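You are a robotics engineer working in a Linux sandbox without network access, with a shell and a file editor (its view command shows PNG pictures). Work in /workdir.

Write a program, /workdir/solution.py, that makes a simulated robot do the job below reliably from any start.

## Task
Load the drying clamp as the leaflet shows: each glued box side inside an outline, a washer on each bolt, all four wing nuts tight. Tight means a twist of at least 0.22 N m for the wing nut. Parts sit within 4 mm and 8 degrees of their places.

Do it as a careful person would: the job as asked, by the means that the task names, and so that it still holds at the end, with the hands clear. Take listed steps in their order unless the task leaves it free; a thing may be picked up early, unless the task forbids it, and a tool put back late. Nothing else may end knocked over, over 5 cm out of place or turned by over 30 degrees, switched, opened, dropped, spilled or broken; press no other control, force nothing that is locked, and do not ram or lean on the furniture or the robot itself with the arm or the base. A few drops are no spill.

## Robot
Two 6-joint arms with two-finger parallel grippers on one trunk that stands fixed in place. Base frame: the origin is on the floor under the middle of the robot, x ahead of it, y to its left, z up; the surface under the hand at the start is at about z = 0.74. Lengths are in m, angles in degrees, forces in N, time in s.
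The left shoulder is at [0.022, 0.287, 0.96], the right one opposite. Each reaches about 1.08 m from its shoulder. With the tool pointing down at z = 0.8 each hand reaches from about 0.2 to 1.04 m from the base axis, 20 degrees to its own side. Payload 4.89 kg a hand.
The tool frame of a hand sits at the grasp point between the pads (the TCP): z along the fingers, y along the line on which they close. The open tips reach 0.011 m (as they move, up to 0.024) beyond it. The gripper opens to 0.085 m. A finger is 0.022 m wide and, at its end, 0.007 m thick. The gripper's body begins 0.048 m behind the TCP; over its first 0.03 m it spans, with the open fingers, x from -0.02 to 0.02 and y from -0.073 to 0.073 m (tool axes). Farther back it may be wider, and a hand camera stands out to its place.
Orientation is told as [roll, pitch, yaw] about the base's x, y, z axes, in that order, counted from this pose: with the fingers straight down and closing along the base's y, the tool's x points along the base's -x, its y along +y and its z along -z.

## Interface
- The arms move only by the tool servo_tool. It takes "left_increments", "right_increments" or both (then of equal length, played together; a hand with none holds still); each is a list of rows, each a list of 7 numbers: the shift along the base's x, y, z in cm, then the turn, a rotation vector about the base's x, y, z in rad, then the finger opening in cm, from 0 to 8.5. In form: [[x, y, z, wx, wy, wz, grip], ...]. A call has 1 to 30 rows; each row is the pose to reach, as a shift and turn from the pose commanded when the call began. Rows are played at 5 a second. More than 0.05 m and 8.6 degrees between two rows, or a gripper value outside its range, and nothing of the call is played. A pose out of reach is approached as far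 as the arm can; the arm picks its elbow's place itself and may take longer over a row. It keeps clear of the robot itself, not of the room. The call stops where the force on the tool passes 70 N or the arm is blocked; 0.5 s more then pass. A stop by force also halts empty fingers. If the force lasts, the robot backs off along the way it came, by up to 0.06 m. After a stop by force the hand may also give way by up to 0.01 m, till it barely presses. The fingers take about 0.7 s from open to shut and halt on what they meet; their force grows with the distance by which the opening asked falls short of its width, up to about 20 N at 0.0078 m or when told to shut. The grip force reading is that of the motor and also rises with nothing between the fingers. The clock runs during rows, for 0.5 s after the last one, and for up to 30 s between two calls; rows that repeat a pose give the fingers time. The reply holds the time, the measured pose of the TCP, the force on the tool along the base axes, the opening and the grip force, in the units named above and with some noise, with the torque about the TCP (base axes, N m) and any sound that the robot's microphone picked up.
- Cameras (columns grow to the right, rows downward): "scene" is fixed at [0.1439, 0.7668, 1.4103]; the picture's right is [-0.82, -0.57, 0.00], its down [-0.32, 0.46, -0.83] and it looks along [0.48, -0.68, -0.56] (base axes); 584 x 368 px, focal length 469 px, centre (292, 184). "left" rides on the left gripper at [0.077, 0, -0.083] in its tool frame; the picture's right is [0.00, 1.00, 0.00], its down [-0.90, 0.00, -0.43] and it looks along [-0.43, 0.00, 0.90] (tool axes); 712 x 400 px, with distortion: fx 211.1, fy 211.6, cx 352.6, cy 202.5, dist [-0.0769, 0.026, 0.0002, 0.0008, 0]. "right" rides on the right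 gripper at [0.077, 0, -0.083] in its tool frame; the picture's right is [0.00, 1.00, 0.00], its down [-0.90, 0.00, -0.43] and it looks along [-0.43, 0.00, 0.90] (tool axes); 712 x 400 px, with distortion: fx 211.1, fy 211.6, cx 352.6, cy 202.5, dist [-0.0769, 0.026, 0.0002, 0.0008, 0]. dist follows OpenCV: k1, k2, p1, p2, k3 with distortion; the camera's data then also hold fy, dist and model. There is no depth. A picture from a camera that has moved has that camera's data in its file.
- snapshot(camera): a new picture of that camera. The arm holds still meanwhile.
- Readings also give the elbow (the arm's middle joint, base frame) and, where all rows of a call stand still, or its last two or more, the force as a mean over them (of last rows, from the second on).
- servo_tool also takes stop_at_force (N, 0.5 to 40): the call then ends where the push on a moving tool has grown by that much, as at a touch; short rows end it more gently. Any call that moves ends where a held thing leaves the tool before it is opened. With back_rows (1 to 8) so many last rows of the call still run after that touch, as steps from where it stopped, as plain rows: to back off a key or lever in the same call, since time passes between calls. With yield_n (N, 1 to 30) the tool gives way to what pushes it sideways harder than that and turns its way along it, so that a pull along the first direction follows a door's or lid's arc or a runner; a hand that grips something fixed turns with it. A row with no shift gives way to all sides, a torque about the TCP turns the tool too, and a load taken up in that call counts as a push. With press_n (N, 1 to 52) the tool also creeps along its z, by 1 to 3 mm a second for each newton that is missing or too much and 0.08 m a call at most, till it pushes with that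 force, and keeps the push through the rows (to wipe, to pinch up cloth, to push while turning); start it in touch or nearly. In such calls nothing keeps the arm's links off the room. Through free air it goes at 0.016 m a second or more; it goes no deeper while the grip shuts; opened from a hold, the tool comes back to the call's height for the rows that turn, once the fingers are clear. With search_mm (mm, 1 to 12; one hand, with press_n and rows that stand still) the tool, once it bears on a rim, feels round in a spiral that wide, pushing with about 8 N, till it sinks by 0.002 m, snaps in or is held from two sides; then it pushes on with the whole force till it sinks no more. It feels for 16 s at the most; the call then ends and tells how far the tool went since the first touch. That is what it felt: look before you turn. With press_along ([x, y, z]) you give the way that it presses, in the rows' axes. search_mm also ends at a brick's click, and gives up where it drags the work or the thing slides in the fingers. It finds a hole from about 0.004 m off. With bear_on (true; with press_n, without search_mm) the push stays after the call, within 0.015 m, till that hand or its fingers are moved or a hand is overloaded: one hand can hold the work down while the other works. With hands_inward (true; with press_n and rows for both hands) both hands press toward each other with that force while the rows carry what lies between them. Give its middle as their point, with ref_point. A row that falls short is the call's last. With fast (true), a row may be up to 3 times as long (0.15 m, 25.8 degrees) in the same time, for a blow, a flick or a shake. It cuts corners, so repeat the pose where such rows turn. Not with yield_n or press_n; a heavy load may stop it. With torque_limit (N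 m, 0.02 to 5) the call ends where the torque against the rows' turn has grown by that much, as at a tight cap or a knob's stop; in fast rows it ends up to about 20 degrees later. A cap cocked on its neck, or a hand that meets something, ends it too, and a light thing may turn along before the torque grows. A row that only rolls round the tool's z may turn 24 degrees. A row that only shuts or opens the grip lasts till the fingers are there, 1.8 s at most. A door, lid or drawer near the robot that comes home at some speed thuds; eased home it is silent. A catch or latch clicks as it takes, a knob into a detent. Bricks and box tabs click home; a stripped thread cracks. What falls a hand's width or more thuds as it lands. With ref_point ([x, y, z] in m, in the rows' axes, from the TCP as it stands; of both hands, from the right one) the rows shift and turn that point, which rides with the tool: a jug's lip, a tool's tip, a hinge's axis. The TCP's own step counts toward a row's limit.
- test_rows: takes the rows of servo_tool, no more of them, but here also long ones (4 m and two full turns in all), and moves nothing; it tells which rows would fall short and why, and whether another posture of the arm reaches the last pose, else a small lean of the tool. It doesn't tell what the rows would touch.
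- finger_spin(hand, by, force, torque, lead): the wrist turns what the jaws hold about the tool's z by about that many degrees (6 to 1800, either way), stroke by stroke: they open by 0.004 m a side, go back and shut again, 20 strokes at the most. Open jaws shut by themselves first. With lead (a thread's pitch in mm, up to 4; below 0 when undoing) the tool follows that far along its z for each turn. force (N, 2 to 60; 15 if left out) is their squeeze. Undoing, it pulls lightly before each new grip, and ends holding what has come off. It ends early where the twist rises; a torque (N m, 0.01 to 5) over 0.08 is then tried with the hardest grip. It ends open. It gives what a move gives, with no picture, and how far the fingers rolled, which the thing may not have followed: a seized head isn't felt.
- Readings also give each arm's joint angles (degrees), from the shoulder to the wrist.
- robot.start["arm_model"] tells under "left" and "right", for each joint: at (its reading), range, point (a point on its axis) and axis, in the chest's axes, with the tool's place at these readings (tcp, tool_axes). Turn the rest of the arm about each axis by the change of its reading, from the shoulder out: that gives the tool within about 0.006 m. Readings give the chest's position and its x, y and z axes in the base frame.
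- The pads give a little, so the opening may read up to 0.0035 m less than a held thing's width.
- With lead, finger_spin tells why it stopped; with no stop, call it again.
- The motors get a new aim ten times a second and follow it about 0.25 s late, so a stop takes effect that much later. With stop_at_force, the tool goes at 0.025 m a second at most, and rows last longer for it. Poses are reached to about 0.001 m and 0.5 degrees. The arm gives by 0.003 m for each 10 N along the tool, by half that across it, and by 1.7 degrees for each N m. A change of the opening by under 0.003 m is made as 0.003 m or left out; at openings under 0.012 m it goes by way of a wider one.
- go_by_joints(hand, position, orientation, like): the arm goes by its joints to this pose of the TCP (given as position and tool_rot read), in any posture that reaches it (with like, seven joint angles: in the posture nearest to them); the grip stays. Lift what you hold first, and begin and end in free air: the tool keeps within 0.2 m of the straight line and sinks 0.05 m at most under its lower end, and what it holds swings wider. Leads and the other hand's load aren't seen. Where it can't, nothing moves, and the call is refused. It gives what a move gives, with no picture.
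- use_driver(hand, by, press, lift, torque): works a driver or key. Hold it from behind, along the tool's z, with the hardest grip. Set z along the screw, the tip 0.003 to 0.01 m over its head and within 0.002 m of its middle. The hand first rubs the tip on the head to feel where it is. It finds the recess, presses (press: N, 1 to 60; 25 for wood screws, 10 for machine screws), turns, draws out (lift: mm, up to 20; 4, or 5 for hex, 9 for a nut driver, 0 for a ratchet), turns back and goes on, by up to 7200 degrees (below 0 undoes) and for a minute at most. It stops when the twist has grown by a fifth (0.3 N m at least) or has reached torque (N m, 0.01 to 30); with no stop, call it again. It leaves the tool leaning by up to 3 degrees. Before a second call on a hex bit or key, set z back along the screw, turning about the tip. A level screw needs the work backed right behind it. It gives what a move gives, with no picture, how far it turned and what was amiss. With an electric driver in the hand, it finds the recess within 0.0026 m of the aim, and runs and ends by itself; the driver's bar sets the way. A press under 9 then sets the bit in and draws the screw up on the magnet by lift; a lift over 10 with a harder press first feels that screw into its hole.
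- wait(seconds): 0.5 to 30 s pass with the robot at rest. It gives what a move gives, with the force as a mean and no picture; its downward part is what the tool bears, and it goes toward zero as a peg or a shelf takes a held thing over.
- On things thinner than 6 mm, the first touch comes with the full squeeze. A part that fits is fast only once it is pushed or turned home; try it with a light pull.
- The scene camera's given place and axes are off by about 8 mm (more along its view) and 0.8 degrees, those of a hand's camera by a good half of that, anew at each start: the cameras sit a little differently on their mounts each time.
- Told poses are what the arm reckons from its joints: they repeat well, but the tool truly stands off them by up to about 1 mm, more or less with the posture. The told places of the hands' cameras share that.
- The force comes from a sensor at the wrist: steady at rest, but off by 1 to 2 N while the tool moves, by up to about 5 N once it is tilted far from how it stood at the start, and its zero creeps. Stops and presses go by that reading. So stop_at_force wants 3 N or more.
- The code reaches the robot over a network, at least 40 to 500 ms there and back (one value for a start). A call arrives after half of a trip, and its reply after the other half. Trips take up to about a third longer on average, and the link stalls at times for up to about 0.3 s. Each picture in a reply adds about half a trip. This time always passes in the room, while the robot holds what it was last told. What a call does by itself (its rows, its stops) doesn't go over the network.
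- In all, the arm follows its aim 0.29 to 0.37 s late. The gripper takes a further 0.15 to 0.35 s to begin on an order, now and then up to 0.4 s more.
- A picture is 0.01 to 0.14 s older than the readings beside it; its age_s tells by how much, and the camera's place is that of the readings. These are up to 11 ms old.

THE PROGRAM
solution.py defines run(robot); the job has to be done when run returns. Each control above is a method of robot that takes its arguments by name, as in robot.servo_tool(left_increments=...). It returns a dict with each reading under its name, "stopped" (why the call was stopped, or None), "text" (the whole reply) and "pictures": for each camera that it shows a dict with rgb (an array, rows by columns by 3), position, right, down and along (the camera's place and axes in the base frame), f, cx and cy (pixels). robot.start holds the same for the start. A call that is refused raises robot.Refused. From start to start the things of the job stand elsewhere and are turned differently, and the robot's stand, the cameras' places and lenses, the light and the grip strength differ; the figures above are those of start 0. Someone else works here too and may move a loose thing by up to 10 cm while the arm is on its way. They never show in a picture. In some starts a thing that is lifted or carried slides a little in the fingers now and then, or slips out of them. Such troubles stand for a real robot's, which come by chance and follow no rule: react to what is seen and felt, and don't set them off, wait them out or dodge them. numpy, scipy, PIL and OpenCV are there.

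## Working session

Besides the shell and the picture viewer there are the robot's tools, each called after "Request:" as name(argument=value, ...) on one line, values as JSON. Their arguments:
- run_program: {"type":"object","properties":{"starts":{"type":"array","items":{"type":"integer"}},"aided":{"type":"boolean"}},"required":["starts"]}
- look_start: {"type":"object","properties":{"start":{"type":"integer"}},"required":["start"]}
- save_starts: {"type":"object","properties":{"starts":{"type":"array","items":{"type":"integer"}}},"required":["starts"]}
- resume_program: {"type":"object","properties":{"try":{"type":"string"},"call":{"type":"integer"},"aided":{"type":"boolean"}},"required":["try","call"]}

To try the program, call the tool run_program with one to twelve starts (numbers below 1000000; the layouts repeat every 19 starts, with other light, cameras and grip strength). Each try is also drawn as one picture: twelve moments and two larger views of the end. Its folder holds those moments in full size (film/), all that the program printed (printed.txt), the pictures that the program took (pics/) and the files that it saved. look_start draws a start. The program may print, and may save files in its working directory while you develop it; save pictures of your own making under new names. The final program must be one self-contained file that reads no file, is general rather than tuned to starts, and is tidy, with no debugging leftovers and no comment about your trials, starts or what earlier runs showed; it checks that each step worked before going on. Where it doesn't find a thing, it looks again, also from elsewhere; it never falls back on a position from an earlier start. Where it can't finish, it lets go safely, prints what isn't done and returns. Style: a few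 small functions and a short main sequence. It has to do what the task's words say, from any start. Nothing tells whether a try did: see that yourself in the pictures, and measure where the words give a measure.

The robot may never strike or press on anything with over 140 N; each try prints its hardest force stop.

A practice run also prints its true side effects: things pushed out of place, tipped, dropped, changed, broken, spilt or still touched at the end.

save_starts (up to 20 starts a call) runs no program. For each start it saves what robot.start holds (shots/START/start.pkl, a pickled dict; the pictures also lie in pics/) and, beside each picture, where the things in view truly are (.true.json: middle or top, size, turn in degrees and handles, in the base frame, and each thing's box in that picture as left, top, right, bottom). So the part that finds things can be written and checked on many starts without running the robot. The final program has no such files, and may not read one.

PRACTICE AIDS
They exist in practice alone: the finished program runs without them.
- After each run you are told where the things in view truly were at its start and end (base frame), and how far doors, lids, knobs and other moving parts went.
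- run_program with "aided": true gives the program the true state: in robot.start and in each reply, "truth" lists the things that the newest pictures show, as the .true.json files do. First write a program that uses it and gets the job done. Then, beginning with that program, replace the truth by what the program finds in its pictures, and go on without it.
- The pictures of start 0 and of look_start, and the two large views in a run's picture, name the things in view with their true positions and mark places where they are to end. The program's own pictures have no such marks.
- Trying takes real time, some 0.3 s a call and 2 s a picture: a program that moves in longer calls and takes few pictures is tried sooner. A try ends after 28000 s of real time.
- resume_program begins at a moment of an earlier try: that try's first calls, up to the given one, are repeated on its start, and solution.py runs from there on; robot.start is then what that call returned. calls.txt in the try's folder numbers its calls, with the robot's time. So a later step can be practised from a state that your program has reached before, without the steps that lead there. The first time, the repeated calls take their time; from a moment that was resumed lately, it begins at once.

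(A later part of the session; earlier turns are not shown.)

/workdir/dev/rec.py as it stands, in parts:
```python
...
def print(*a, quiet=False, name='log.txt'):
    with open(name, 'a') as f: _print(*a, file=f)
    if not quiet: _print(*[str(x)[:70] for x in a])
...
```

```bash
cd /workdir/runs; for s in 61 63 75 77 79; do echo == $s; grep -h tracked 021_start$s/log.txt | cut -c1-70 | tr '\n' ' '; echo; grep -h searched 021_start$s/log.txt | cut -c1-45| tr '\n' ' '; echo; done; cat > /workdir/dev/t45.py <<'EOF'
import re,glob,numpy as np
for f in sorted(glob.glob('/workdir/runs/021_*/log.txt')):
    L=[l for l in open(f) if ' twist ' in l]
    if not L: continue
    a=np.array([[float(x) for x in re.findall(r'-?\d+\.?\d*',l.split('twist')[1])] for l in L])
    side=np.hypot(a[:,4],a[:,5]); hi=a[:,0]>.28
    print(f[-15:-8],len(a),'side max %.1f'%side.max(),'p90 %.1f'%np.percentile(side,90),'width max',a[:,3].max(),'twist max',a[:,0].max(),'w@>.28 %.1f'%a[hi,3].mean(), 'widths>5.4:',[(float(t),float(w)) for t,w in a[a[:,3]>5.4][:,[0,3]]][:8])
EOF
python3 /workdir/dev/t45.py
```

```text
== 61
#215 tracked [49.5, 51.0, 73.0] 156.201 seen 157.527 #218 tracked [-46.7, -50.7, 73.3] 62.378 seen 65.701 #221 tracked [-46.4, 51.9, 72.8] 113.301 seen 117.347 #224 tracked [49.5, -50.1, 73.3] 59.654 seen 60.115 
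#129 searched [0.143, 1.177] -2.564 [-0.9, 0. #144 searched [-0.138, 0.112] -2.137 [-0.4, 0 #184 searched [-0.071, -0.681] -0.95 [-0.1, - #194 searched [-0.247, -0.118] -1.424 [1.6, - 
== 63
#151 tracked [48.2, 49.6, 72.5] 102.921 seen 105.32 #154 tracked [-47.0, -52.2, 73.3] 169.265 seen 170.491 #157 tracked [-47.7, 51.4, 72.8] 62.869 seen 64.364 #160 tracked [49.2, -52.4, 72.8] 13.964 seen 14.299 
#100 searched [0.198, 0.016] -2.303 [-0.6, 0. #110 searched [0.198, 0.505] -1.029 [-2.0, 0. #120 searched [-0.328, -0.981] -2.253 [-0.7,  #130 searched [0.217, 1.04] -1.869 [-1.3, -0. 
== 75
#153 tracked [47.5, 52.3, 72.9] 143.174 seen 144.097 #156 tracked [-47.5, -49.7, 73.3] 101.85 seen 104.21 #159 tracked [-48.7, 52.7, 72.9] 137.444 seen 139.943 #162 tracked [46.2, -50.5, 73.2] 40.695 seen 41.37 
#107 searched [-0.832, -0.933] -3.194 [0.8, - #112 searched [-0.145, 0.457] -1.646 [1.7, 2. #122 searched [-0.764, -0.202] -0.814 [0.4, - #132 searched [-0.108, -0.834] -2.929 [0.8, - 
== 77
#217 tracked [48.7, 51.1, 73.8] 17.011 seen 20.688 #220 tracked [-47.8, -50.3, 73.1] 169.459 seen 172.989 #223 tracked [-47.2, 51.9, 72.9] 101.834 seen 103.07 #226 tracked [48.6, -49.8, 74.0] 66.121 seen 67.222 
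#116 searched [-1.005, 0.041] -2.564 [0.6, 0. #126 searched [-0.684, 0.231] -1.71 [-0.2, 1. #163 searched [-0.813, -0.093] -1.714 [-0.2,  #196 searched [-0.204, 0.695] -2.335 [1.2, -0 
== 79
#174 tracked [47.6, 51.7, 73.1] 87.99 seen 90.212 #177 tracked [-48.1, -50.4, 73.5] 4.667 seen 5.755 #180 tracked [-48.1, 51.6, 73.4] 0.354 seen 1.085 #183 tracked [46.7, -50.7, 73.2] 143.796 seen 145.385 
#119 searched [0.343, -0.04] -1.964 [3.0, -0. #129 searched [-0.064, -0.617] -1.937 [1.9, - #139 searched [-0.38, -0.124] -1.968 [1.0, -0 #149 searched [-1.004, 0.461] -2.171 [-0.6, - 
start61 110 side max 4.5 p90 3.9 width max 5.2 twist max 0.49 w@>.28 4.5 widths>5.4: []
start63 136 side max 5.0 p90 3.1 width max 4.9 twist max 0.87 w@>.28 4.1 widths>5.4: []
start64 150 side max 5.4 p90 4.3 width max 4.3 twist max 0.74 w@>.28 4.2 widths>5.4: []
start65 122 side max 5.9 p90 4.8 width max 5.6 twist max 0.39 w@>.28 4.6 widths>5.4: [(0.39, 5.6)]
start66 95 side max 11.6 p90 6.1 width max 6.4 twist max 0.4 w@>.28 4.5 widths>5.4: [(0.22, 5.8), (0.24, 6.1), (0.27, 6.1), (0.25, 6.1), (0.24, 6.1), (0.18, 6.4), (0.23, 6.1)]
start69 146 side max 6.0 p90 4.3 width max 4.4 twist max 0.51 w@>.28 4.4 widths>5.4: []
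start75 118 side max 7.6 p90 5.1 width max 4.7 twist max 0.59 w@>.28 4.4 widths>5.4: []
start77 68 side max 4.2 p90 3.1 width max 4.8 twist max 0.49 w@>.28 4.5 widths>5.4: []
start78 101 side max 4.6 p90 3.8 width max 4.8 twist max 0.56 w@>.28 4.5 widths>5.4: []
start79 94 side max 5.8 p90 4.9 width max 4.3 twist max 0.68 w@>.28 4.1 widths>5.4: []
```

```bash
cd /workdir/runs; for d in 020_start* 021_start*; do awk -v d=$d '/picked/{k=$3" "$4; n++} /left the tool;/&&/call/{print d, k, "travel"} /slipped out/{print d,k,"feel"} /not seen in the fingers/{print d,k,"unseen"} /stopped:/&&/call/&&!/left the tool/{print d,k,$0}' $d/log.txt; done | cut -c1-200; grep -B6 -A12 "force passed\|force on the\|70" 021_start64/log.txt | grep -B6 -A8 "stopped:" | cut -c1-200 | head -50
```

```text
020_start49 wing nut    [call 456 stopped: stopped in row 2 (left hand): it sank and bears again, or is held from two sides; the commanded pose is now th]
020_start49 wing nut    [call 614 stopped: stopped in row 2 (left hand): it sank and bears again, or is held from two sides; the commanded pose is now th]
020_start50 wing nut    [call 552 stopped: stopped in row 2 (left hand): it sank and bears again, or is held from two sides; the commanded pose is now th]
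020_start50 wing nut    [call 620 stopped: stopped in row 2 (right hand): it sank and bears again, or is held from two sides; the commanded pose is now t]
020_start51 wing nut    [call 459 stopped: stopped in row 2 (left hand): it sank and bears again, or is held from two sides; the commanded pose is now th]
020_start51 wing nut    [call 502 stopped: stopped in row 2 (left hand): it sank and bears again, or is held from two sides; the commanded pose is now th]
020_start52 wing nut    [call 453 stopped: stopped in row 2 (left hand): it sank and bears again, or is held from two sides; the commanded pose is now th]
020_start52 wing nut    [call 564 stopped: stopped in row 2 (left hand): it sank and bears again, or is held from two sides; the commanded pose is now th]
020_start52 wing nut    [call 1115 stopped: stopped in row 2 (left hand): it sank and bears again, or is held from two sides; the commanded pose is now th]
020_start52 wing nut    [call 1400 stopped: stopped in row 2 (left hand): it sank and bears again, or is held from two sides; the commanded pose is now th]
020_start53 caul short travel
020_start53 wing nut    [call 488 stopped: stopped in row 2 (left hand): it sank and bears again, or is held from two sides; the commanded pose is now th]
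020_start53 wing nut    [call 565 stopped: stopped in row 2 (left hand): it sank and bears again, or is held from two sides; the commanded pose is now th]
020_start53 wing nut    [call 630 stopped: stopped in row 2 (left hand): it sank and bears again, or is held from two sides; the commanded pose is now th]
020_start53 wing nut    [call 712 stopped: stopped in row 2 (left hand): it sank and bears again, or is held from two sides; the commanded pose is now th]
020_start54 wing nut    [call 485 stopped: stopped in row 2 (left hand): it sank and bears again, or is held from two sides; the commanded pose is now th]
020_start54 wing nut    [call 669 stopped: stopped in row 2 (left hand): it sank and bears again, or is held from two sides; the commanded pose is now th]
020_start54 wing nut    [call 734 stopped: stopped in row 2 (left hand): it sank and bears again, or is held from two sides; the commanded pose is now th]
020_start54 wing nut    [call 873 stopped: stopped in row 2 (left hand): it sank and bears again, or is held from two sides; the commanded pose is now th]
020_start55 wing nut    [call 483 stopped: stopped in row 2 (left hand): it sank and bears again, or is held from two sides; the commanded pose is now th]
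020_start55 wing nut    [call 525 stopped: stopped in row 2 (left hand): it sank and bears again, or is held from two sides; the commanded pose is now th]
020_start55 wing nut    [call 591 stopped: stopped in row 2 (left hand): it sank and bears again, or is held from two sides; the commanded pose is now th]
020_start56 wing nut    [call 457 stopped: stopped in row 2 (left hand): it sank and bears again, or is held from two sides; the commanded pose is now th]
020_start56 wing nut    [call 500 stopped: stopped in row 2 (right hand): it sank and bears again, or is held from two sides; the commanded pose is now t]
020_start56 wing nut    [call 743 stopped: stopped in row 2 (left hand): it sank and bears again, or is held from two sides; the commanded pose is now th]
020_start56 wing nut    [call 809 stopped: stopped in row 2 (left hand): it sank and bears again, or is held from two sides; the commanded pose is now th]
020_start57 wing nut    [call 463 stopped: stopped in row 2 (left hand): it sank and bears again, or is held from two sides; the commanded pose is now th]
020_start57 wing nut    [call 527 stopped: stopped in row 2 (left hand): it sank and bears again, or is held from two sides; the commanded pose is now th]
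020_start57 wing nut    [call 594 stopped: stopped in row 2 (left hand): it sank and bears again, or is held from two sides; the commanded pose is now th]
020_start57 wing nut    [call 776 stopped: stopped in row 2 (left hand): it sank and bears again, or is held from two sides; the commanded pose is now th]
020_start58 wing nut    [call 480 stopped: stopped in row 2 (left hand): it sank and bears again, or is held from two sides; the commanded pose is now th]
020_start58 wing nut    [call 567 stopped: stopped in row 2 (left hand): it sank and bears again, or is held from two sides; the commanded pose is now th]
020_start58 wing nut travel
020_start58 wing nut    [call 733 stopped: stopped in row 2 (left hand): it sank and bears again, or is held from two sides; the commanded pose is now th]
020_start58 wing nut travel
020_start58 wing nut unseen
020_start58 wing nut travel
020_start58 wing nut travel
020_start59 wing nut    [call 481 stopped: stopped in row 2 (left hand): it sank and bears again, or is held from two sides; the commanded pose is now th]
020_start59 wing nut    [call 617 stopped: stopped in row 2 (left hand): it sank and bears again, or is held from two sides; the commanded pose is now th]
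020_start59 wing nut travel
020_start59 wing nut    [call 1044 stopped: stopped in row 2 (left hand): it sank and bears again, or is held from two sides; the commanded pose is now th]
020_start59 wing nut travel
020_start60 box side travel
020_start60 wing nut    [call 619 stopped: stopped in row 2 (left hand): it sank and bears again, or is held from two sides; the commanded pose is now th]
020_start60 wing nut    [call 683 stopped: stopped in row 2 (left hand): it sank and bears again, or is held from two sides; the commanded pose is now th]
020_start60 wing nut    [call 750 stopped: stopped in row 2 (left hand): it sank and bears again, or is held from two sides; the commanded pose is now th]
020_start60 wing nut    [call 864 stopped: stopped in row 2 (right hand): it sank and bears again, or is held from two sides; the commanded pose is now t]
021_start61 box side travel
021_start61 box side feel
021_start61 wing nut    [call 534 stopped: stopped in row 2 (left hand): it sank and bears again, or is held from two sides; the commanded pose is now th]
021_start61 wing nut    [call 621 stopped: stopped in row 2 (left hand): it sank and bears again, or is held from two sides; the commanded pose is now th]
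021_start61 wing nut travel
021_start61 wing nut    [call 770 stopped: stopped in row 2 (left hand): it sank and bears again, or is held from two sides; the commanded pose is now th]
021_start61 wing nut    [call 836 stopped: stopped in row 2 (left hand): it sank and bears again, or is held from two sides; the commanded pose is now th]
021_start63 wing nut    [call 459 stopped: stopped in row 2 (left hand): it sank and bears again, or is held from two sides; the commanded pose is now th]
021_start63 wing nut    [call 524 stopped: stopped in row 2 (left hand): it sank and bears again, or is held from two sides; the commanded pose is now th]
021_start63 wing nut    [call 591 stopped: stopped in row 2 (right hand): it sank and bears again, or is held from two sides; the commanded pose is now t]
021_start63 wing nut    [call 657 stopped: stopped in row 2 (left hand): it sank and bears again, or is held from two sides; the commanded pose is now th]
021_start64 box side    [call 263 stopped: stopped in row 1 (left hand): the force on the tool passed its limit at 70 N (the readings are from after the ]
021_start64 batten short travel
021_start64 wing nut    [call 480 stopped: stopped in row 2 (left hand): it sank and bears again, or is held from two sides; the commanded pose is now th]
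021_start64 wing nut    [call 544 stopped: stopped in row 2 (left hand): it sank and bears again, or is held from two sides; the commanded pose is now th]
021_start64 wing nut    [call 610 stopped: stopped in row 2 (left hand): it sank and bears again, or is held from two sides; the commanded pose is now th]
021_start64 wing nut    [call 697 stopped: stopped in row 2 (left hand): it sank and bears again, or is held from two sides; the commanded pose is now th]
021_start65 wing nut    [call 509 stopped: stopped in row 2 (left hand): it sank and bears again, or is held from two sides; the commanded pose is now th]
021_start65 wing nut    [call 578 stopped: stopped in row 2 (right hand): it sank and bears again, or is held from two sides; the commanded pose is now t]
021_start65 wing nut    [call 648 stopped: stopped in row 2 (left hand): it sank and bears again, or is held from two sides; the commanded pose is now th]
021_start65 wing nut    [call 736 stopped: stopped in row 2 (left hand): it sank and bears again, or is held from two sides; the commanded pose is now th]
021_start66 wing nut    [call 477 stopped: stopped in row 2 (left hand): it sank and bears again, or is held from two sides; the commanded pose is now th]
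021_start66 wing nut    [call 542 stopped: stopped in row 2 (left hand): it sank and bears again, or is held from two sides; the commanded pose is now th]
021_start66 wing nut    [call 631 stopped: stopped in row 2 (left hand): it sank and bears again, or is held from two sides; the commanded pose is now th]
021_start66 wing nut    [call 717 stopped: stopped in row 2 (left hand): it sank and bears again, or is held from two sides; the commanded pose is now th]
021_start67 caul short travel
021_start67 caul short travel
021_start69 box side travel
021_start69 wing nut    [call 528 stopped: stopped in row 2 (left hand): it sank and bears again, or is held from two sides; the commanded pose is now th]
021_start69 wing nut    [call 597 stopped: stopped in row 2 (right hand): it sank and bears again, or is held from two sides; the commanded pose is now t]
021_start69 wing nut    [call 665 stopped: stopped in row 2 (left hand): it sank and bears again, or is held from two sides; the commanded pose is now th]
021_start69 wing nut    [call 832 stopped: stopped in row 2 (left hand): it sank and bears again, or is held from two sides; the commanded pose is now th]
021_start75 wing nut    [call 474 stopped: stopped in row 2 (left hand): it sank and bears again, or is held from two sides; the commanded pose is now th]
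021_start75 wing nut    [call 518 stopped: stopped in row 2 (right hand): it sank and bears again, or is held from two sides; the commanded pose is now t]
021_start75 wing nut    [call 585 stopped: stopped in row 2 (left hand): it sank and bears again, or is held from two sides; the commanded pose is now th]
021_start75 wing nut    [call 652 stopped: stopped in row 2 (left hand): it sank and bears again, or is held from two sides; the commanded pose is now th]
021_start77 wing nut    [call 523 stopped: stopped in row 2 (left hand): it sank and bears again, or is held from two sides; the commanded pose is now th]
021_start77 wing nut    [call 587 stopped: stopped in row 2 (left hand): it sank and bears again, or is held from two sides; the commanded pose is now th]
021_start77 wing nut travel
021_start77 wing nut travel
021_start77 wing nut    [call 733 stopped: stopped in row 2 (left hand): it sank and bears again, or is held from two sides; the commanded pose is now th]
021_start77 wing nut    [call 874 stopped: stopped in row 2 (left hand): it sank and bears again, or is held from two sides; the commanded pose is now th]
021_start78 wing nut travel
021_start78 wing nut    [call 525 stopped: stopped in row 2 (left hand): it sank and bears again, or is held from two sides; the commanded pose is now th]
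021_start78 wing nut    [call 590 stopped: stopped in row 2 (left hand): it sank and bears again, or is held from two sides; the commanded pose is now th]
021_start78 wing nut    [call 678 stopped: stopped in row 2 (left hand): it sank and bears again, or is held from two sides; the commanded pose is now th]
021_start78 wing nut    [call 821 stopped: stopped in row 2 (left hand): it sank and bears again, or is held from two sides; the commanded pose is now th]
021_start79 caul short travel
021_start79 wing nut    [call 533 stopped: stopped in row 2 (left hand): it sank and bears again, or is held from two sides; the commanded pose is now th]
021_start79 wing nut    [call 598 stopped: stopped in row 2 (left hand): it sank and bears again, or is held from two sides; the commanded pose is now th]
021_start79 wing nut    [call 666 stopped: stopped in row 2 (left hand): it sank and bears again, or is held from two sides; the commanded pose is now th]
021_start79 wing nut    [call 735 stopped: stopped in row 2 (right hand): it sank and bears again, or is held from two sides; the commanded pose is now t]
#58 clamp 0.626 0.775 [-0.1, 0.1] -0.0
#58 put box side 0.335 [-1.3, 0.0, 1.7]
#60 lies box side 0.601 1.0 [0.5, 1.2, 1.2, 0.5, 0.1, 0.0]
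--- saved at call 251 stack 8 0
#60 plan left caul [0.531, 0.333, 0.746] [0.7] 0
#62 confirm caul 0.895 0.863 0.869 [-0.3, 0.1, -0.1, 0.2, 0.0, -0.0] 0.746
   [call 263 stopped: stopped in row 1 (left hand): the force on the tool passed its limit at 70 N (the readings are from after the ]
#62 picked caul short -2.572 width 11.9 [-0.6, -0.6, 1.2]
#63 hold caul [0.74, 0.75, 0.56, 0.75] 0.62 [-0.7, -1.6, -0.8, -0.1, -0.1, 0.0] 11.9
#63 clamp 0.8 0.234 [0.6, 0.4] 0.4
#63 over [0.0, 0.0] [0.4, -1.4, -0.6]
#63 put caul -0.166 [1.1, -1.2, 0.3]
#65 lies caul 0.761 0.993 [-0.5, 0.2, 0.2, 0.1, -0.1, 0.1]
--- saved at call 279 stack 9 0
#65 plan left batten [0.712, 0.169, 0.745] [12.4, 0.2] 0
--
#68 put batten -0.724 [-0.4, -0.4, 1.5]
#70 lies batten 0.691 1.0 [0.4, 0.8, -0.4, 0.4, -0.0, 0.3]
--- saved at call 306 stack 10 0
#70 plan left batten [0.694, 0.086, 0.743] [15.4] 6
#72 confirm batten 0.763 0.756 0.965 [0.3, -0.2, 1.6, 0.6, 0.5, -0.2] 0.744
#72 picked batten short -0.121 width 26.1 [0.2, -1.1, 0.9]
   [call 317 stopped: stopped in row 6 (left hand): the held thing left the tool; the commanded pose is now the measured one]
Mishap: the left arm was stopped: stopped in row 6 (left hand): the held thing left the tool; the commanded pose is now the measured one.
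#77 found batten [0.697, 0.053, 0.739] 96 1 0.888 False
#77 plan left batten [0.697, 0.053, 0.739] [9.4] 6
#79 confirm batten 0.904 0.875 1.0 [0.8, 0.1, 1.1, -0.1, -0.7, -0.0] 0.74
#79 picked batten short 0.338 width 26.1 [0.3, 0.0, 0.5]
#80 hold batten [0.73, 0.73, 0.72, 0.73] 0.915 [-0.6, -1.8, -0.7, 0.4, -0.6, -0.1] 26.1
#80 clamp 0.583 0.595 [-0.1, -0.0] 0.1
#80 over [0.0, 0.0] [-0.1, -0.5, -1.0]
#80 put batten -0.68 [0.4, -0.8, 0.3]
--
#124 stands [(True, [0.353, 0.145, 0.739], 0.52)] [0.354, 0.141, 0.75]
#124 plan left wing nut [0.353, 0.145, 0.739] [4.7] 0
#126 confirm wing nut 0.521 0.523 0.996 [0.0, -0.1, 1.4, -1.1, 0.3, -0.6] 0.741
#126 picked wing nut short 0.228 width 4.0 [0.3, -0.9, 0.7]
#127 clamp 0.474 0.605 [-0.6, 1.7] 0.5
#127 touch -2.469 [-0.5, -0.8, 1.0]
   [call 610 stopped: stopped in row 2 (left hand): it sank and bears again, or is held from two sides; the commanded pose is now th]
--
#127 stroke False 180 4.0 [-48.5, 51.6, 77.7] [-0.7, -3.9, 0.8] 0.03
#127 stroke False 180 4.0 [-48.6, 52.1, 77.0] [0.4, -0.9, -0.2] 0.04
#127 stroke False 179 4.0 [-48.0, 52.7, 76.4] [3.0, 2.0, 0.2] 0.03
#127 stroke False 180 4.0 [-47.4, 52.6, 75.8] [1.2, 1.8, 0.1] 0.03
#127 stroke False 180 4.0 [-48.0, 52.4, 75.2] [-0.1, -0.8, 0.3] 0.02
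--- saved at call 630 stack 15 3
#129 clamp 0.572 0.707 [-0.5, 1.6] 0.6
```

```bash
cd /workdir/runs; for s in 61 69 77 78; do echo == $s; awk '/stack 15 0/{f=1} /stack 15 4/{f=0} f' 021_start$s/log.txt | grep -v "stroke\|clamp 0\|on bolt\|touch\|searched\|on clamp" | sed 's/np.float64//g' | cut -c1-130; done | head -220
```

```text
== 61
--- saved at call 467 stack 15 0
#108 plan left wing nut [0.559, 0.218, 0.746] [30.5] 0
#110 confirm wing nut 0.337 0.348 1.0 [0.7, 0.1, 0.9, 0.4, -1.6, -0.1] 0.747
Mishap: a wing nut is not where it was.
#115 found wing nut [0.629, 0.124, 0.74] -155 27 0.586 True
#115 found wing nut [0.559, 0.218, 0.746] 90 0 0.513 False
#115 found wing nut [0.585, 0.142, 0.747] 81 0 0.494 True
#126 plan left wing nut [0.559, 0.218, 0.746] [46.4] 0
#128 confirm wing nut 0.405 0.426 1.0 [0.2, -0.2, 0.5, 0.7, -0.2, 0.1] 0.747
#128 picked wing nut short 0.008 width 4.0 [-0.3, -0.3, 0.3]
   [call 534 stopped: stopped in row 2 (left hand): it sank and bears again, or is held from two sides; the commanded pose is now 
--- saved at call 554 stack 15 1
#131 plan left wing nut [0.585, 0.142, 0.747] [27.1, 18.6] 0
#133 confirm wing nut 0.469 0.422 1.0 [-0.1, -0.4, -0.3, -0.4, 0.2, -0.6] 0.746
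#133 picked wing nut short -0.352 width 38.8 [-0.3, -0.9, 0.4]
#134 hold wing nut [0.58, 0.58, 0.53, 0.58] 0.914 [-0.6, 1.2, 0.4, 1.3, -0.5, -0.3] 38.8
#134 stood 0.397 2.0 89.612 [0.1, -0.4, -0.2]
#136 stands [(False, [0.435, 0.203, 0.74], 0.58)] [0.433, 0.195, 0.748]
#136 plan left wing nut [0.435, 0.203, 0.74] [27.1, 1.5] 0
#138 confirm wing nut 0.505 0.478 1.0 [0.2, 1.4, 1.5, 8.4, -0.7, -0.2] 0.741
#138 picked wing nut short 0.37 width 38.8 [-0.2, -0.4, 0.6]
#139 hold wing nut [0.6, 0.6, 0.58, 0.6] 0.947 [0.8, 0.2, -0.4, -0.3, 0.1, -0.1] 38.8
#139 stood -0.749 68.0 21.64 [-2.4, -4.2, 4.2]
#141 stands [(True, [0.434, 0.202, 0.74], 0.46)] [0.433, 0.195, 0.751]
#141 plan left wing nut [0.434, 0.202, 0.74] [27.7] 0
#143 confirm wing nut 0.424 0.458 1.0 [-0.3, 0.3, 1.0, 1.1, 1.1, -1.3] 0.741
#143 picked wing nut short 0.115 width 4.0 [-0.3, -0.2, 0.1]
   [call 621 stopped: stopped in row 2 (left hand): it sank and bears again, or is held from two sides; the commanded pose is now 
--- saved at call 641 stack 15 2
#146 plan left wing nut [0.629, 0.124, 0.74] [27.1] 27
#148 confirm wing nut 0.7 0.749 1.0 [0.0, -0.2, -1.2, 0.9, -1.4, -0.0] 0.739
   [call 656 stopped: stopped in row 4 (left hand): the held thing left the tool; the commanded pose is now the measured one]
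#148 picked wing nut short 2.659 width 27.2 [0.7, -0.2, 2.0]
Mishap: the fingers missed a wing nut.
#153 found wing nut [0.63, 0.125, 0.74] -164 1 0.528 True
#164 plan left wing nut [0.63, 0.125, 0.74] [35.1] 0
#166 confirm wing nut 0.527 0.426 1.0 [-0.1, 0.4, 0.4, 2.8, 0.2, 0.1] 0.741
#166 picked wing nut short 0.294 width 38.8 [0.2, -0.5, 0.9]
#167 hold wing nut [0.58, 0.56, 0.46, 0.59] 0.97 [1.2, -1.7, 0.8, -4.2, 0.1, 0.4] 38.8
#167 stood 0.568 4.0 89.716 [0.3, -0.5, 0.2]
#169 stands [(False, [0.431, 0.19, 0.741], 0.59)] [0.433, 0.195, 0.748]
#169 plan left wing nut [0.431, 0.19, 0.741] [1.7] 0
#171 confirm wing nut 0.542 0.47 1.0 [0.1, -0.4, -0.9, -1.6, -1.5, -0.5] 0.74
#171 picked wing nut short 0.192 width 38.8 [-0.1, -0.5, -0.4]
#172 hold wing nut [0.54, 0.52, 0.47, 0.57] 0.948 [-0.6, -0.8, 0.3, -5.4, 0.3, -0.6] 38.8
#172 stood 0.851 68.0 16.508 [-1.9, -4.1, 2.4]
#174 stands [] [0.433, 0.195, 0.75]
Mishap: no wing nut was found that can be picked up.
#179 found wing nut [0.538, 0.161, 0.746] 124 4 0.63 True
#179 found wing nut [0.432, 0.197, 0.743] 71 4 0.604 False
#181 plan left wing nut [0.432, 0.197, 0.743] [4.6] 0
#183 confirm wing nut 0.387 0.383 1.0 [-1.1, -0.3, -0.8, -2.7, -0.6, 1.7] 0.742
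#183 picked wing nut short 0.464 width 4.0 [0.1, -0.1, 0.0]
   [call 770 stopped: stopped in row 2 (left hand): it sank and bears again, or is held from two sides; the commanded pose is now 
--- saved at call 790 stack 15 3
#186 plan left wing nut [0.538, 0.161, 0.746] [2.3] 0
#188 confirm wing nut 0.509 0.404 1.0 [-0.0, 1.0, 0.3, 4.3, -0.9, 0.8] 0.746
#188 picked wing nut short -0.029 width 38.8 [-0.9, -0.6, 1.0]
#189 hold wing nut [0.7, 0.67, 0.58, 0.71] 0.948 [-0.4, -2.0, 1.0, -8.4, 0.3, -0.3] 38.8
#189 stood -0.91 68.0 13.772 [-2.1, -4.0, 2.1]
#191 stands [(True, [0.432, 0.195, 0.741], 0.43)] [0.433, 0.195, 0.75]
#191 plan left wing nut [0.432, 0.195, 0.741] [42.2] 0
#193 confirm wing nut 0.39 0.413 1.0 [-0.3, 0.3, 0.8, -1.4, 0.5, -0.1] 0.741
#193 picked wing nut short -0.165 width 4.0 [0.1, -0.6, 0.0]
   [call 836 stopped: stopped in row 2 (left hand): it sank and bears again, or is held from two sides; the commanded pose is now 
== 69
--- saved at call 460 stack 15 0
#104 plan left wing nut [0.694, 0.286, 0.746] [1.8, 1.5, 2.5] 0
#106 confirm wing nut 0.553 0.482 1.0 [0.5, 0.3, 0.3, 2.4, -2.3, -0.3] 0.747
#106 picked wing nut short -0.669 width 38.8 [-0.2, -0.6, 1.7]
#107 hold wing nut [0.7, 0.69, 0.67, 0.7] 0.924 [-1.7, -1.7, 0.6, -0.7, -0.5, -1.1] 38.8
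#107 stood 2.224 68.0 21.299 [1.2, -1.4, 2.4]
#109 stands [(True, [0.504, 0.222, 0.74], 0.63)] [0.503, 0.219, 0.751]
#109 plan left wing nut [0.504, 0.222, 0.74] [4.6] 0
#111 confirm wing nut 0.331 0.035 1.0 [0.0, 0.4, 0.6, 1.6, 0.4, 0.1] 0.741
Mishap: a wing nut is not where it was.
#116 found wing nut [0.57, 0.165, 0.74] 74 1 0.7 False
#116 found wing nut [0.665, 0.119, 0.738] 98 27 0.627 True
#116 found wing nut [0.635, 0.269, 0.746] 11 0 0.593 True
#116 found wing nut [0.631, 0.173, 0.746] 114 0 0.539 True
#118 plan left wing nut [0.57, 0.165, 0.74] [4.6] 0
#120 confirm wing nut 0.543 0.527 1.0 [0.2, -0.0, 0.7, -0.8, -0.4, 0.4] 0.741
#120 picked wing nut short -0.388 width 4.0 [0.8, -0.4, 1.7]
   [call 528 stopped: stopped in row 2 (left hand): it sank and bears again, or is held from two sides; the commanded pose is now 
--- saved at call 548 stack 15 1
#123 plan left wing nut [0.635, 0.269, 0.746] [1.8, 2.5] 0
#125 confirm wing nut 0.542 0.518 1.0 [0.3, 0.8, -0.1, 3.3, -3.2, -1.0] 0.746
#125 picked wing nut short -0.233 width 39.1 [2.3, 0.1, 1.4]
#126 hold wing nut [0.64, 0.6, 0.57, 0.65] 0.924 [-2.0, -1.6, 1.1, -3.2, 0.4, -1.2] 39.1
#126 stood 2.001 68.0 18.696 [1.7, -2.0, 1.9]
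#128 stands [(True, [0.544, 0.22, 0.741], 0.59)] [0.543, 0.219, 0.75]
#128 plan right wing nut [0.544, 0.22, 0.741] [5.6] 0
#130 confirm wing nut 0.635 0.654 1.0 [1.0, -1.1, 1.0, 1.0, 2.1, -0.2] 0.742
#130 picked wing nut short 0.445 width 4.0 [1.1, -1.5, 0.3]
   [call 597 stopped: stopped in row 2 (right hand): it sank and bears again, or is held from two sides; the commanded pose is now
--- saved at call 617 stack 15 2
#133 plan left wing nut [0.631, 0.173, 0.746] [2.5] 0
#135 confirm wing nut 0.602 0.511 1.0 [-0.1, 0.2, -0.0, 0.7, -0.0, -0.3] 0.746
#135 picked wing nut short -0.539 width 38.8 [0.5, 0.1, 2.0]
#136 hold wing nut [0.79, 0.78, 0.76, 0.79] 0.962 [0.2, -1.2, 1.4, -0.6, 0.1, 0.2] 38.8
#136 stood -0.604 68.0 21.213 [0.8, -0.5, 1.5]
#138 stands [(True, [0.542, 0.221, 0.739], 0.62)] [0.543, 0.219, 0.751]
#138 plan left wing nut [0.542, 0.221, 0.739] [4.6] 0
#140 confirm wing nut 0.567 0.512 1.0 [-0.2, 0.0, 2.2, -1.1, 0.7, -0.1] 0.741
#140 picked wing nut short 0.131 width 4.0 [0.8, -0.3, 1.6]
   [call 665 stopped: stopped in row 2 (left hand): it sank and bears again, or is held from two sides; the commanded pose is now 
--- saved at call 685 stack 15 3
#145 confirm wing nut 0.607 0.559 1.0 [0.2, -0.4, 0.5, -0.4, 0.4, -1.0] 0.739
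#145 shoved [0.666, 0.119, 0.739] [-19.797, -15.267, 0.0] 6.85 [-18.435, -14.522, 1.619] False [2.1, 1.8, 3.4]
Mishap: no wing nut was found that can be picked up.
#150 found wing nut [0.66, 0.114, 0.741] 98 17 0.704 True
#154 confirm wing nut 0.657 0.601 1.0 [0.3, -1.0, 0.8, -2.7, -0.8, 0.4] 0.742
#154 shoved [0.661, 0.114, 0.742] [-14.951, -20.036, 0.0] 6.842 [-14.339, -19.776, 0.528] False [1.7, 1.0, 3.1]
Mishap: no wing nut was found that can be picked up.
#159 found wing nut [0.655, 0.106, 0.741] 97 17 0.709 True
#163 confirm wing nut 0.667 0.648 1.0 [-0.0, -1.0, 0.5, -0.7, 0.7, -0.5] 0.742
#163 shoved [0.656, 0.107, 0.742] [-20.005, -14.993, 0.0] 3.492 [-13.333, -10.397, 1.077] True [0.0, -0.7, 2.9]
Mishap: no wing nut was found that can be picked up.
#168 found wing nut [0.643, 0.101, 0.739] 97 27 0.593 True
#170 plan left wing nut [0.643, 0.101, 0.739] [8.3] 5
#172 confirm wing nut 0.631 0.562 1.0 [-0.4, -0.4, 0.4, -1.6, 0.6, 0.4] 0.739
#172 picked wing nut short -0.339 width 38.8 [1.1, 0.3, 1.7]
#173 hold wing nut [0.73, 0.72, 0.7, 0.74] 0.97 [-0.6, -0.4, 0.7, -1.5, -0.9, 1.2] 38.8
#173 stood 0.736 4.0 89.349 [0.6, -0.6, 1.0]
#175 stands [(False, [0.541, 0.213, 0.741], 0.72)] [0.543, 0.219, 0.748]
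#175 plan left wing nut [0.541, 0.213, 0.741] [1.6] 0
#177 confirm wing nut 0.633 0.533 1.0 [0.4, -0.8, -0.6, -2.7, -0.8, -0.8] 0.74
#177 picked wing nut short 0.198 width 38.8 [1.5, -0.7, 0.6]
#178 hold wing nut [0.67, 0.65, 0.6, 0.66] 0.924 [-1.9, -1.7, 1.4, -3.8, -0.0, -1.1] 38.8
#178 stood 2.706 68.0 18.328 [0.9, -1.2, 1.1]
#180 stands [(True, [0.544, 0.221, 0.739], 0.61)] [0.543, 0.219, 0.75]
#180 plan left wing nut [0.544, 0.221, 0.739] [4.6] 0
#182 confirm wing nut 0.568 0.521 0.996 [-0.1, -0.2, 2.3, -1.5, 0.3, -0.3] 0.741
#182 picked wing nut short 0.253 width 4.0 [1.0, -0.1, 0.9]
   [call 832 stopped: stopped in row 2 (left hand): it sank and bears again, or is held from two sides; the commanded pose is now 
== 77
--- saved at call 500 stack 15 0
#113 plan left wing nut [0.633, 0.22, 0.746] [4.6] 0
#115 confirm wing nut 0.478 0.342 0.996 [-0.2, 0.3, 0.8, 0.2, 0.3, 0.5] 0.747
#115 picked wing nut short -0.297 width 4.0 [-0.3, 0.4, 0.3]
   [call 523 stopped: stopped in row 2 (left hand): it sank and bears again, or is held from two sides; the commanded pose is now 
--- saved at call 543 stack 15 1
#118 plan left wing nut [0.623, 0.171, 0.746] [0.3, 21.8] 0
#120 confirm wing nut 0.487 0.436 1.0 [0.3, -0.4, 0.6, -1.2, -1.0, -0.6] 0.746
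#120 picked wing nut short 0.087 width 38.8 [-0.4, 0.5, 0.6]
#121 hold wing nut [0.66, 0.65, 0.62, 0.66] 0.942 [0.2, 0.1, 1.3, -0.5, -0.3, 0.3] 38.8
#121 stood 0.582 68.0 21.292 [-1.8, -0.4, 0.8]
#123 stands [(True, [0.447, 0.217, 0.74], 0.57)] [0.445, 0.213, 0.75]
#123 plan left wing nut [0.447, 0.217, 0.74] [4.5] 0
#125 confirm wing nut 0.513 0.509 0.997 [0.1, -0.1, 0.9, -2.0, 0.9, -0.7] 0.741
#125 picked wing nut short 0.197 width 4.0 [0.1, 0.0, 0.6]
   [call 587 stopped: stopped in row 2 (left hand): it sank and bears again, or is held from two sides; the commanded pose is now 
--- saved at call 607 stack 15 2
#128 plan left wing nut [0.514, 0.284, 0.741] [21.8] 0
#130 confirm wing nut 0.39 0.381 1.0 [-0.9, -2.1, 2.7, -8.4, 14.5, 2.1] 0.743
   [call 622 stopped: stopped in row 4 (left hand): the held thing left the tool; the commanded pose is now the measured one]
#130 picked wing nut short 3.714 width 28.0 [0.3, -0.4, 6.4]
Mishap: the fingers missed a wing nut.
#135 found wing nut [0.51, 0.286, 0.742] -168 16 0.617 True
#135 found wing nut [0.576, 0.118, 0.737] 86 26 0.587 True
#137 plan left wing nut [0.51, 0.286, 0.742] [47.0] 0
#139 confirm wing nut 0.494 0.511 1.0 [-0.1, 0.7, -1.1, 2.4, 3.3, -0.1] 0.741
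   [call 649 stopped: stopped in row 4 (left hand): the held thing left the tool; the commanded pose is now the measured one]
#139 picked wing nut short 3.455 width 28.0 [0.2, -0.2, 4.2]
Mishap: the fingers missed a wing nut.
#144 found wing nut [0.507, 0.284, 0.741] -170 0 0.662 True
#144 found wing nut [0.576, 0.118, 0.737] 87 27 0.583 True
#148 confirm wing nut 0.623 0.652 1.0 [-0.5, -0.5, -0.5, -1.2, 1.8, -0.1] 0.74
#148 shoved [0.507, 0.285, 0.74] [-24.916, 2.044, 0.0] 6.24 [-24.123, 1.673, 0.929] False [2.3, -0.5, 2.7]
Mishap: no wing nut was found that can be picked up.
#153 found wing nut [0.491, 0.283, 0.741] -159 0 0.644 True
#153 found wing nut [0.576, 0.118, 0.737] 86 26 0.613 True
#155 plan left wing nut [0.491, 0.283, 0.741] [5.7] 0
#157 confirm wing nut 0.553 0.519 1.0 [-0.1, 0.5, -0.3, 3.8, 0.5, 0.1] 0.74
#157 picked wing nut short -0.099 width 38.8 [-0.2, 0.9, 1.7]
#158 hold wing nut [0.66, 0.65, 0.63, 0.67] 0.912 [-0.9, -1.6, -0.1, -3.3, -0.1, -1.0] 38.8
#158 stood 1.439 68.0 18.394 [-1.7, -0.3, 0.7]
#160 stands [(True, [0.449, 0.216, 0.74], 0.56)] [0.445, 0.213, 0.75]
#160 plan left wing nut [0.449, 0.216, 0.74] [4.6] 0
#162 confirm wing nut 0.47 0.487 1.0 [-0.3, 0.5, 0.8, -0.1, 0.3, 0.7] 0.741
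#162 picked wing nut short 0.173 width 4.0 [0.2, 0.5, 0.8]
   [call 733 stopped: stopped in row 2 (left hand): it sank and bears again, or is held from two sides; the commanded pose is now 
--- saved at call 753 stack 15 3
#167 confirm wing nut 0.554 0.529 1.0 [-0.2, 0.7, 0.5, 1.4, 1.1, -0.7] 0.738
#167 shoved [0.576, 0.118, 0.738] [-18.762, -16.522, 0.0] 5.802 [-18.637, -16.628, 0.467] False [-0.2, 0.2, -0.3]
Mishap: no wing nut was found that can be picked up.
#172 found wing nut [0.573, 0.111, 0.737] 95 27 0.565 True
#176 confirm wing nut 0.569 0.501 1.0 [0.2, 0.5, 1.1, -1.0, 0.5, 0.1] 0.738
#176 shoved [0.573, 0.111, 0.738] [-23.433, -8.712, 0.0] 1.816 [-9.759, -3.343, 0.653] True [-0.7, 0.9, 0.5]
Mishap: no wing nut was found that can be picked up.
#181 found wing nut [0.57, 0.11, 0.737] 98 26 0.576 True
#183 plan left wing nut [0.57, 0.11, 0.737] [21.2] 14
#185 confirm wing nut 0.681 0.714 1.0 [0.4, 1.4, 1.9, 0.8, 0.2, -0.1] 0.739
#185 picked wing nut short -0.035 width 38.8 [-0.1, 0.6, 0.3]
#186 hold wing nut [0.65, 0.63, 0.6, 0.65] 0.904 [-0.1, -0.4, 0.6, -0.7, -0.4, -0.0] 38.8
#186 stood 1.736 14.0 89.134 [-0.1, 0.4, 0.9]
#188 stands [(False, [0.448, 0.219, 0.741], 0.65)] [0.445, 0.213, 0.747]
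#188 plan left wing nut [0.448, 0.219, 0.741] [1.6] 0
#190 confirm wing nut 0.576 0.49 1.0 [0.0, 1.2, -0.3, 5.3, 1.4, 1.2] 0.74
#190 picked wing nut short 0.024 width 38.8 [-0.1, 0.0, 0.4]
#191 hold wing nut [0.69, 0.68, 0.63, 0.7] 0.912 [-1.0, -1.4, 1.0, -3.3, -0.4, -0.5] 38.8
#191 stood 2.149 68.0 18.475 [-1.2, -0.7, 0.9]
#193 stands [(True, [0.449, 0.216, 0.739], 0.59)] [0.445, 0.213, 0.75]
#193 plan left wing nut [0.449, 0.216, 0.739] [4.5] 0
#195 confirm wing nut 0.487 0.495 1.0 [-0.1, 0.6, 1.9, -0.3, 0.7, -0.1] 0.741
#195 picked wing nut short 0.002 width 4.0 [0.0, 0.8, 1.0]
   [call 874 stopped: stopped in row 2 (left hand): it sank and bears again, or is held from two sides; the commanded pose is now 
== 78
--- saved at call 430 stack 15 0
#98 plan left wing nut [0.609, 0.219, 0.745] [4.6] 0
#100 confirm wing nut 0.455 0.465 1.0 [0.2, 0.5, 1.7, -0.5, -0.3, -0.5] 0.747
#100 picked wing nut short -0.541 width 3.9 [0.4, -0.4, 0.7]
   [call 446 stopped: stopped in row 7 (left hand): the held thing left the tool; the commanded pose is now the measured one]
Mishap: the left arm was stopped: stopped in row 7 (left hand): the held thing left the tool; the commanded pose is now the measur
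#105 found wing nut [0.592, 0.167, 0.745] -152 0 0.664 True
#105 found wing nut [0.532, 0.232, 0.74] -54 3 0.653 True
#105 found wing nut [0.589, 0.114, 0.737] 118 27 0.638 True
#105 found wing nut [0.649, 0.158, 0.745] 78 0 0.59 True
#107 plan left wing nut [0.532, 0.232, 0.74] [0.9, 0.8, 8.0] 0
```

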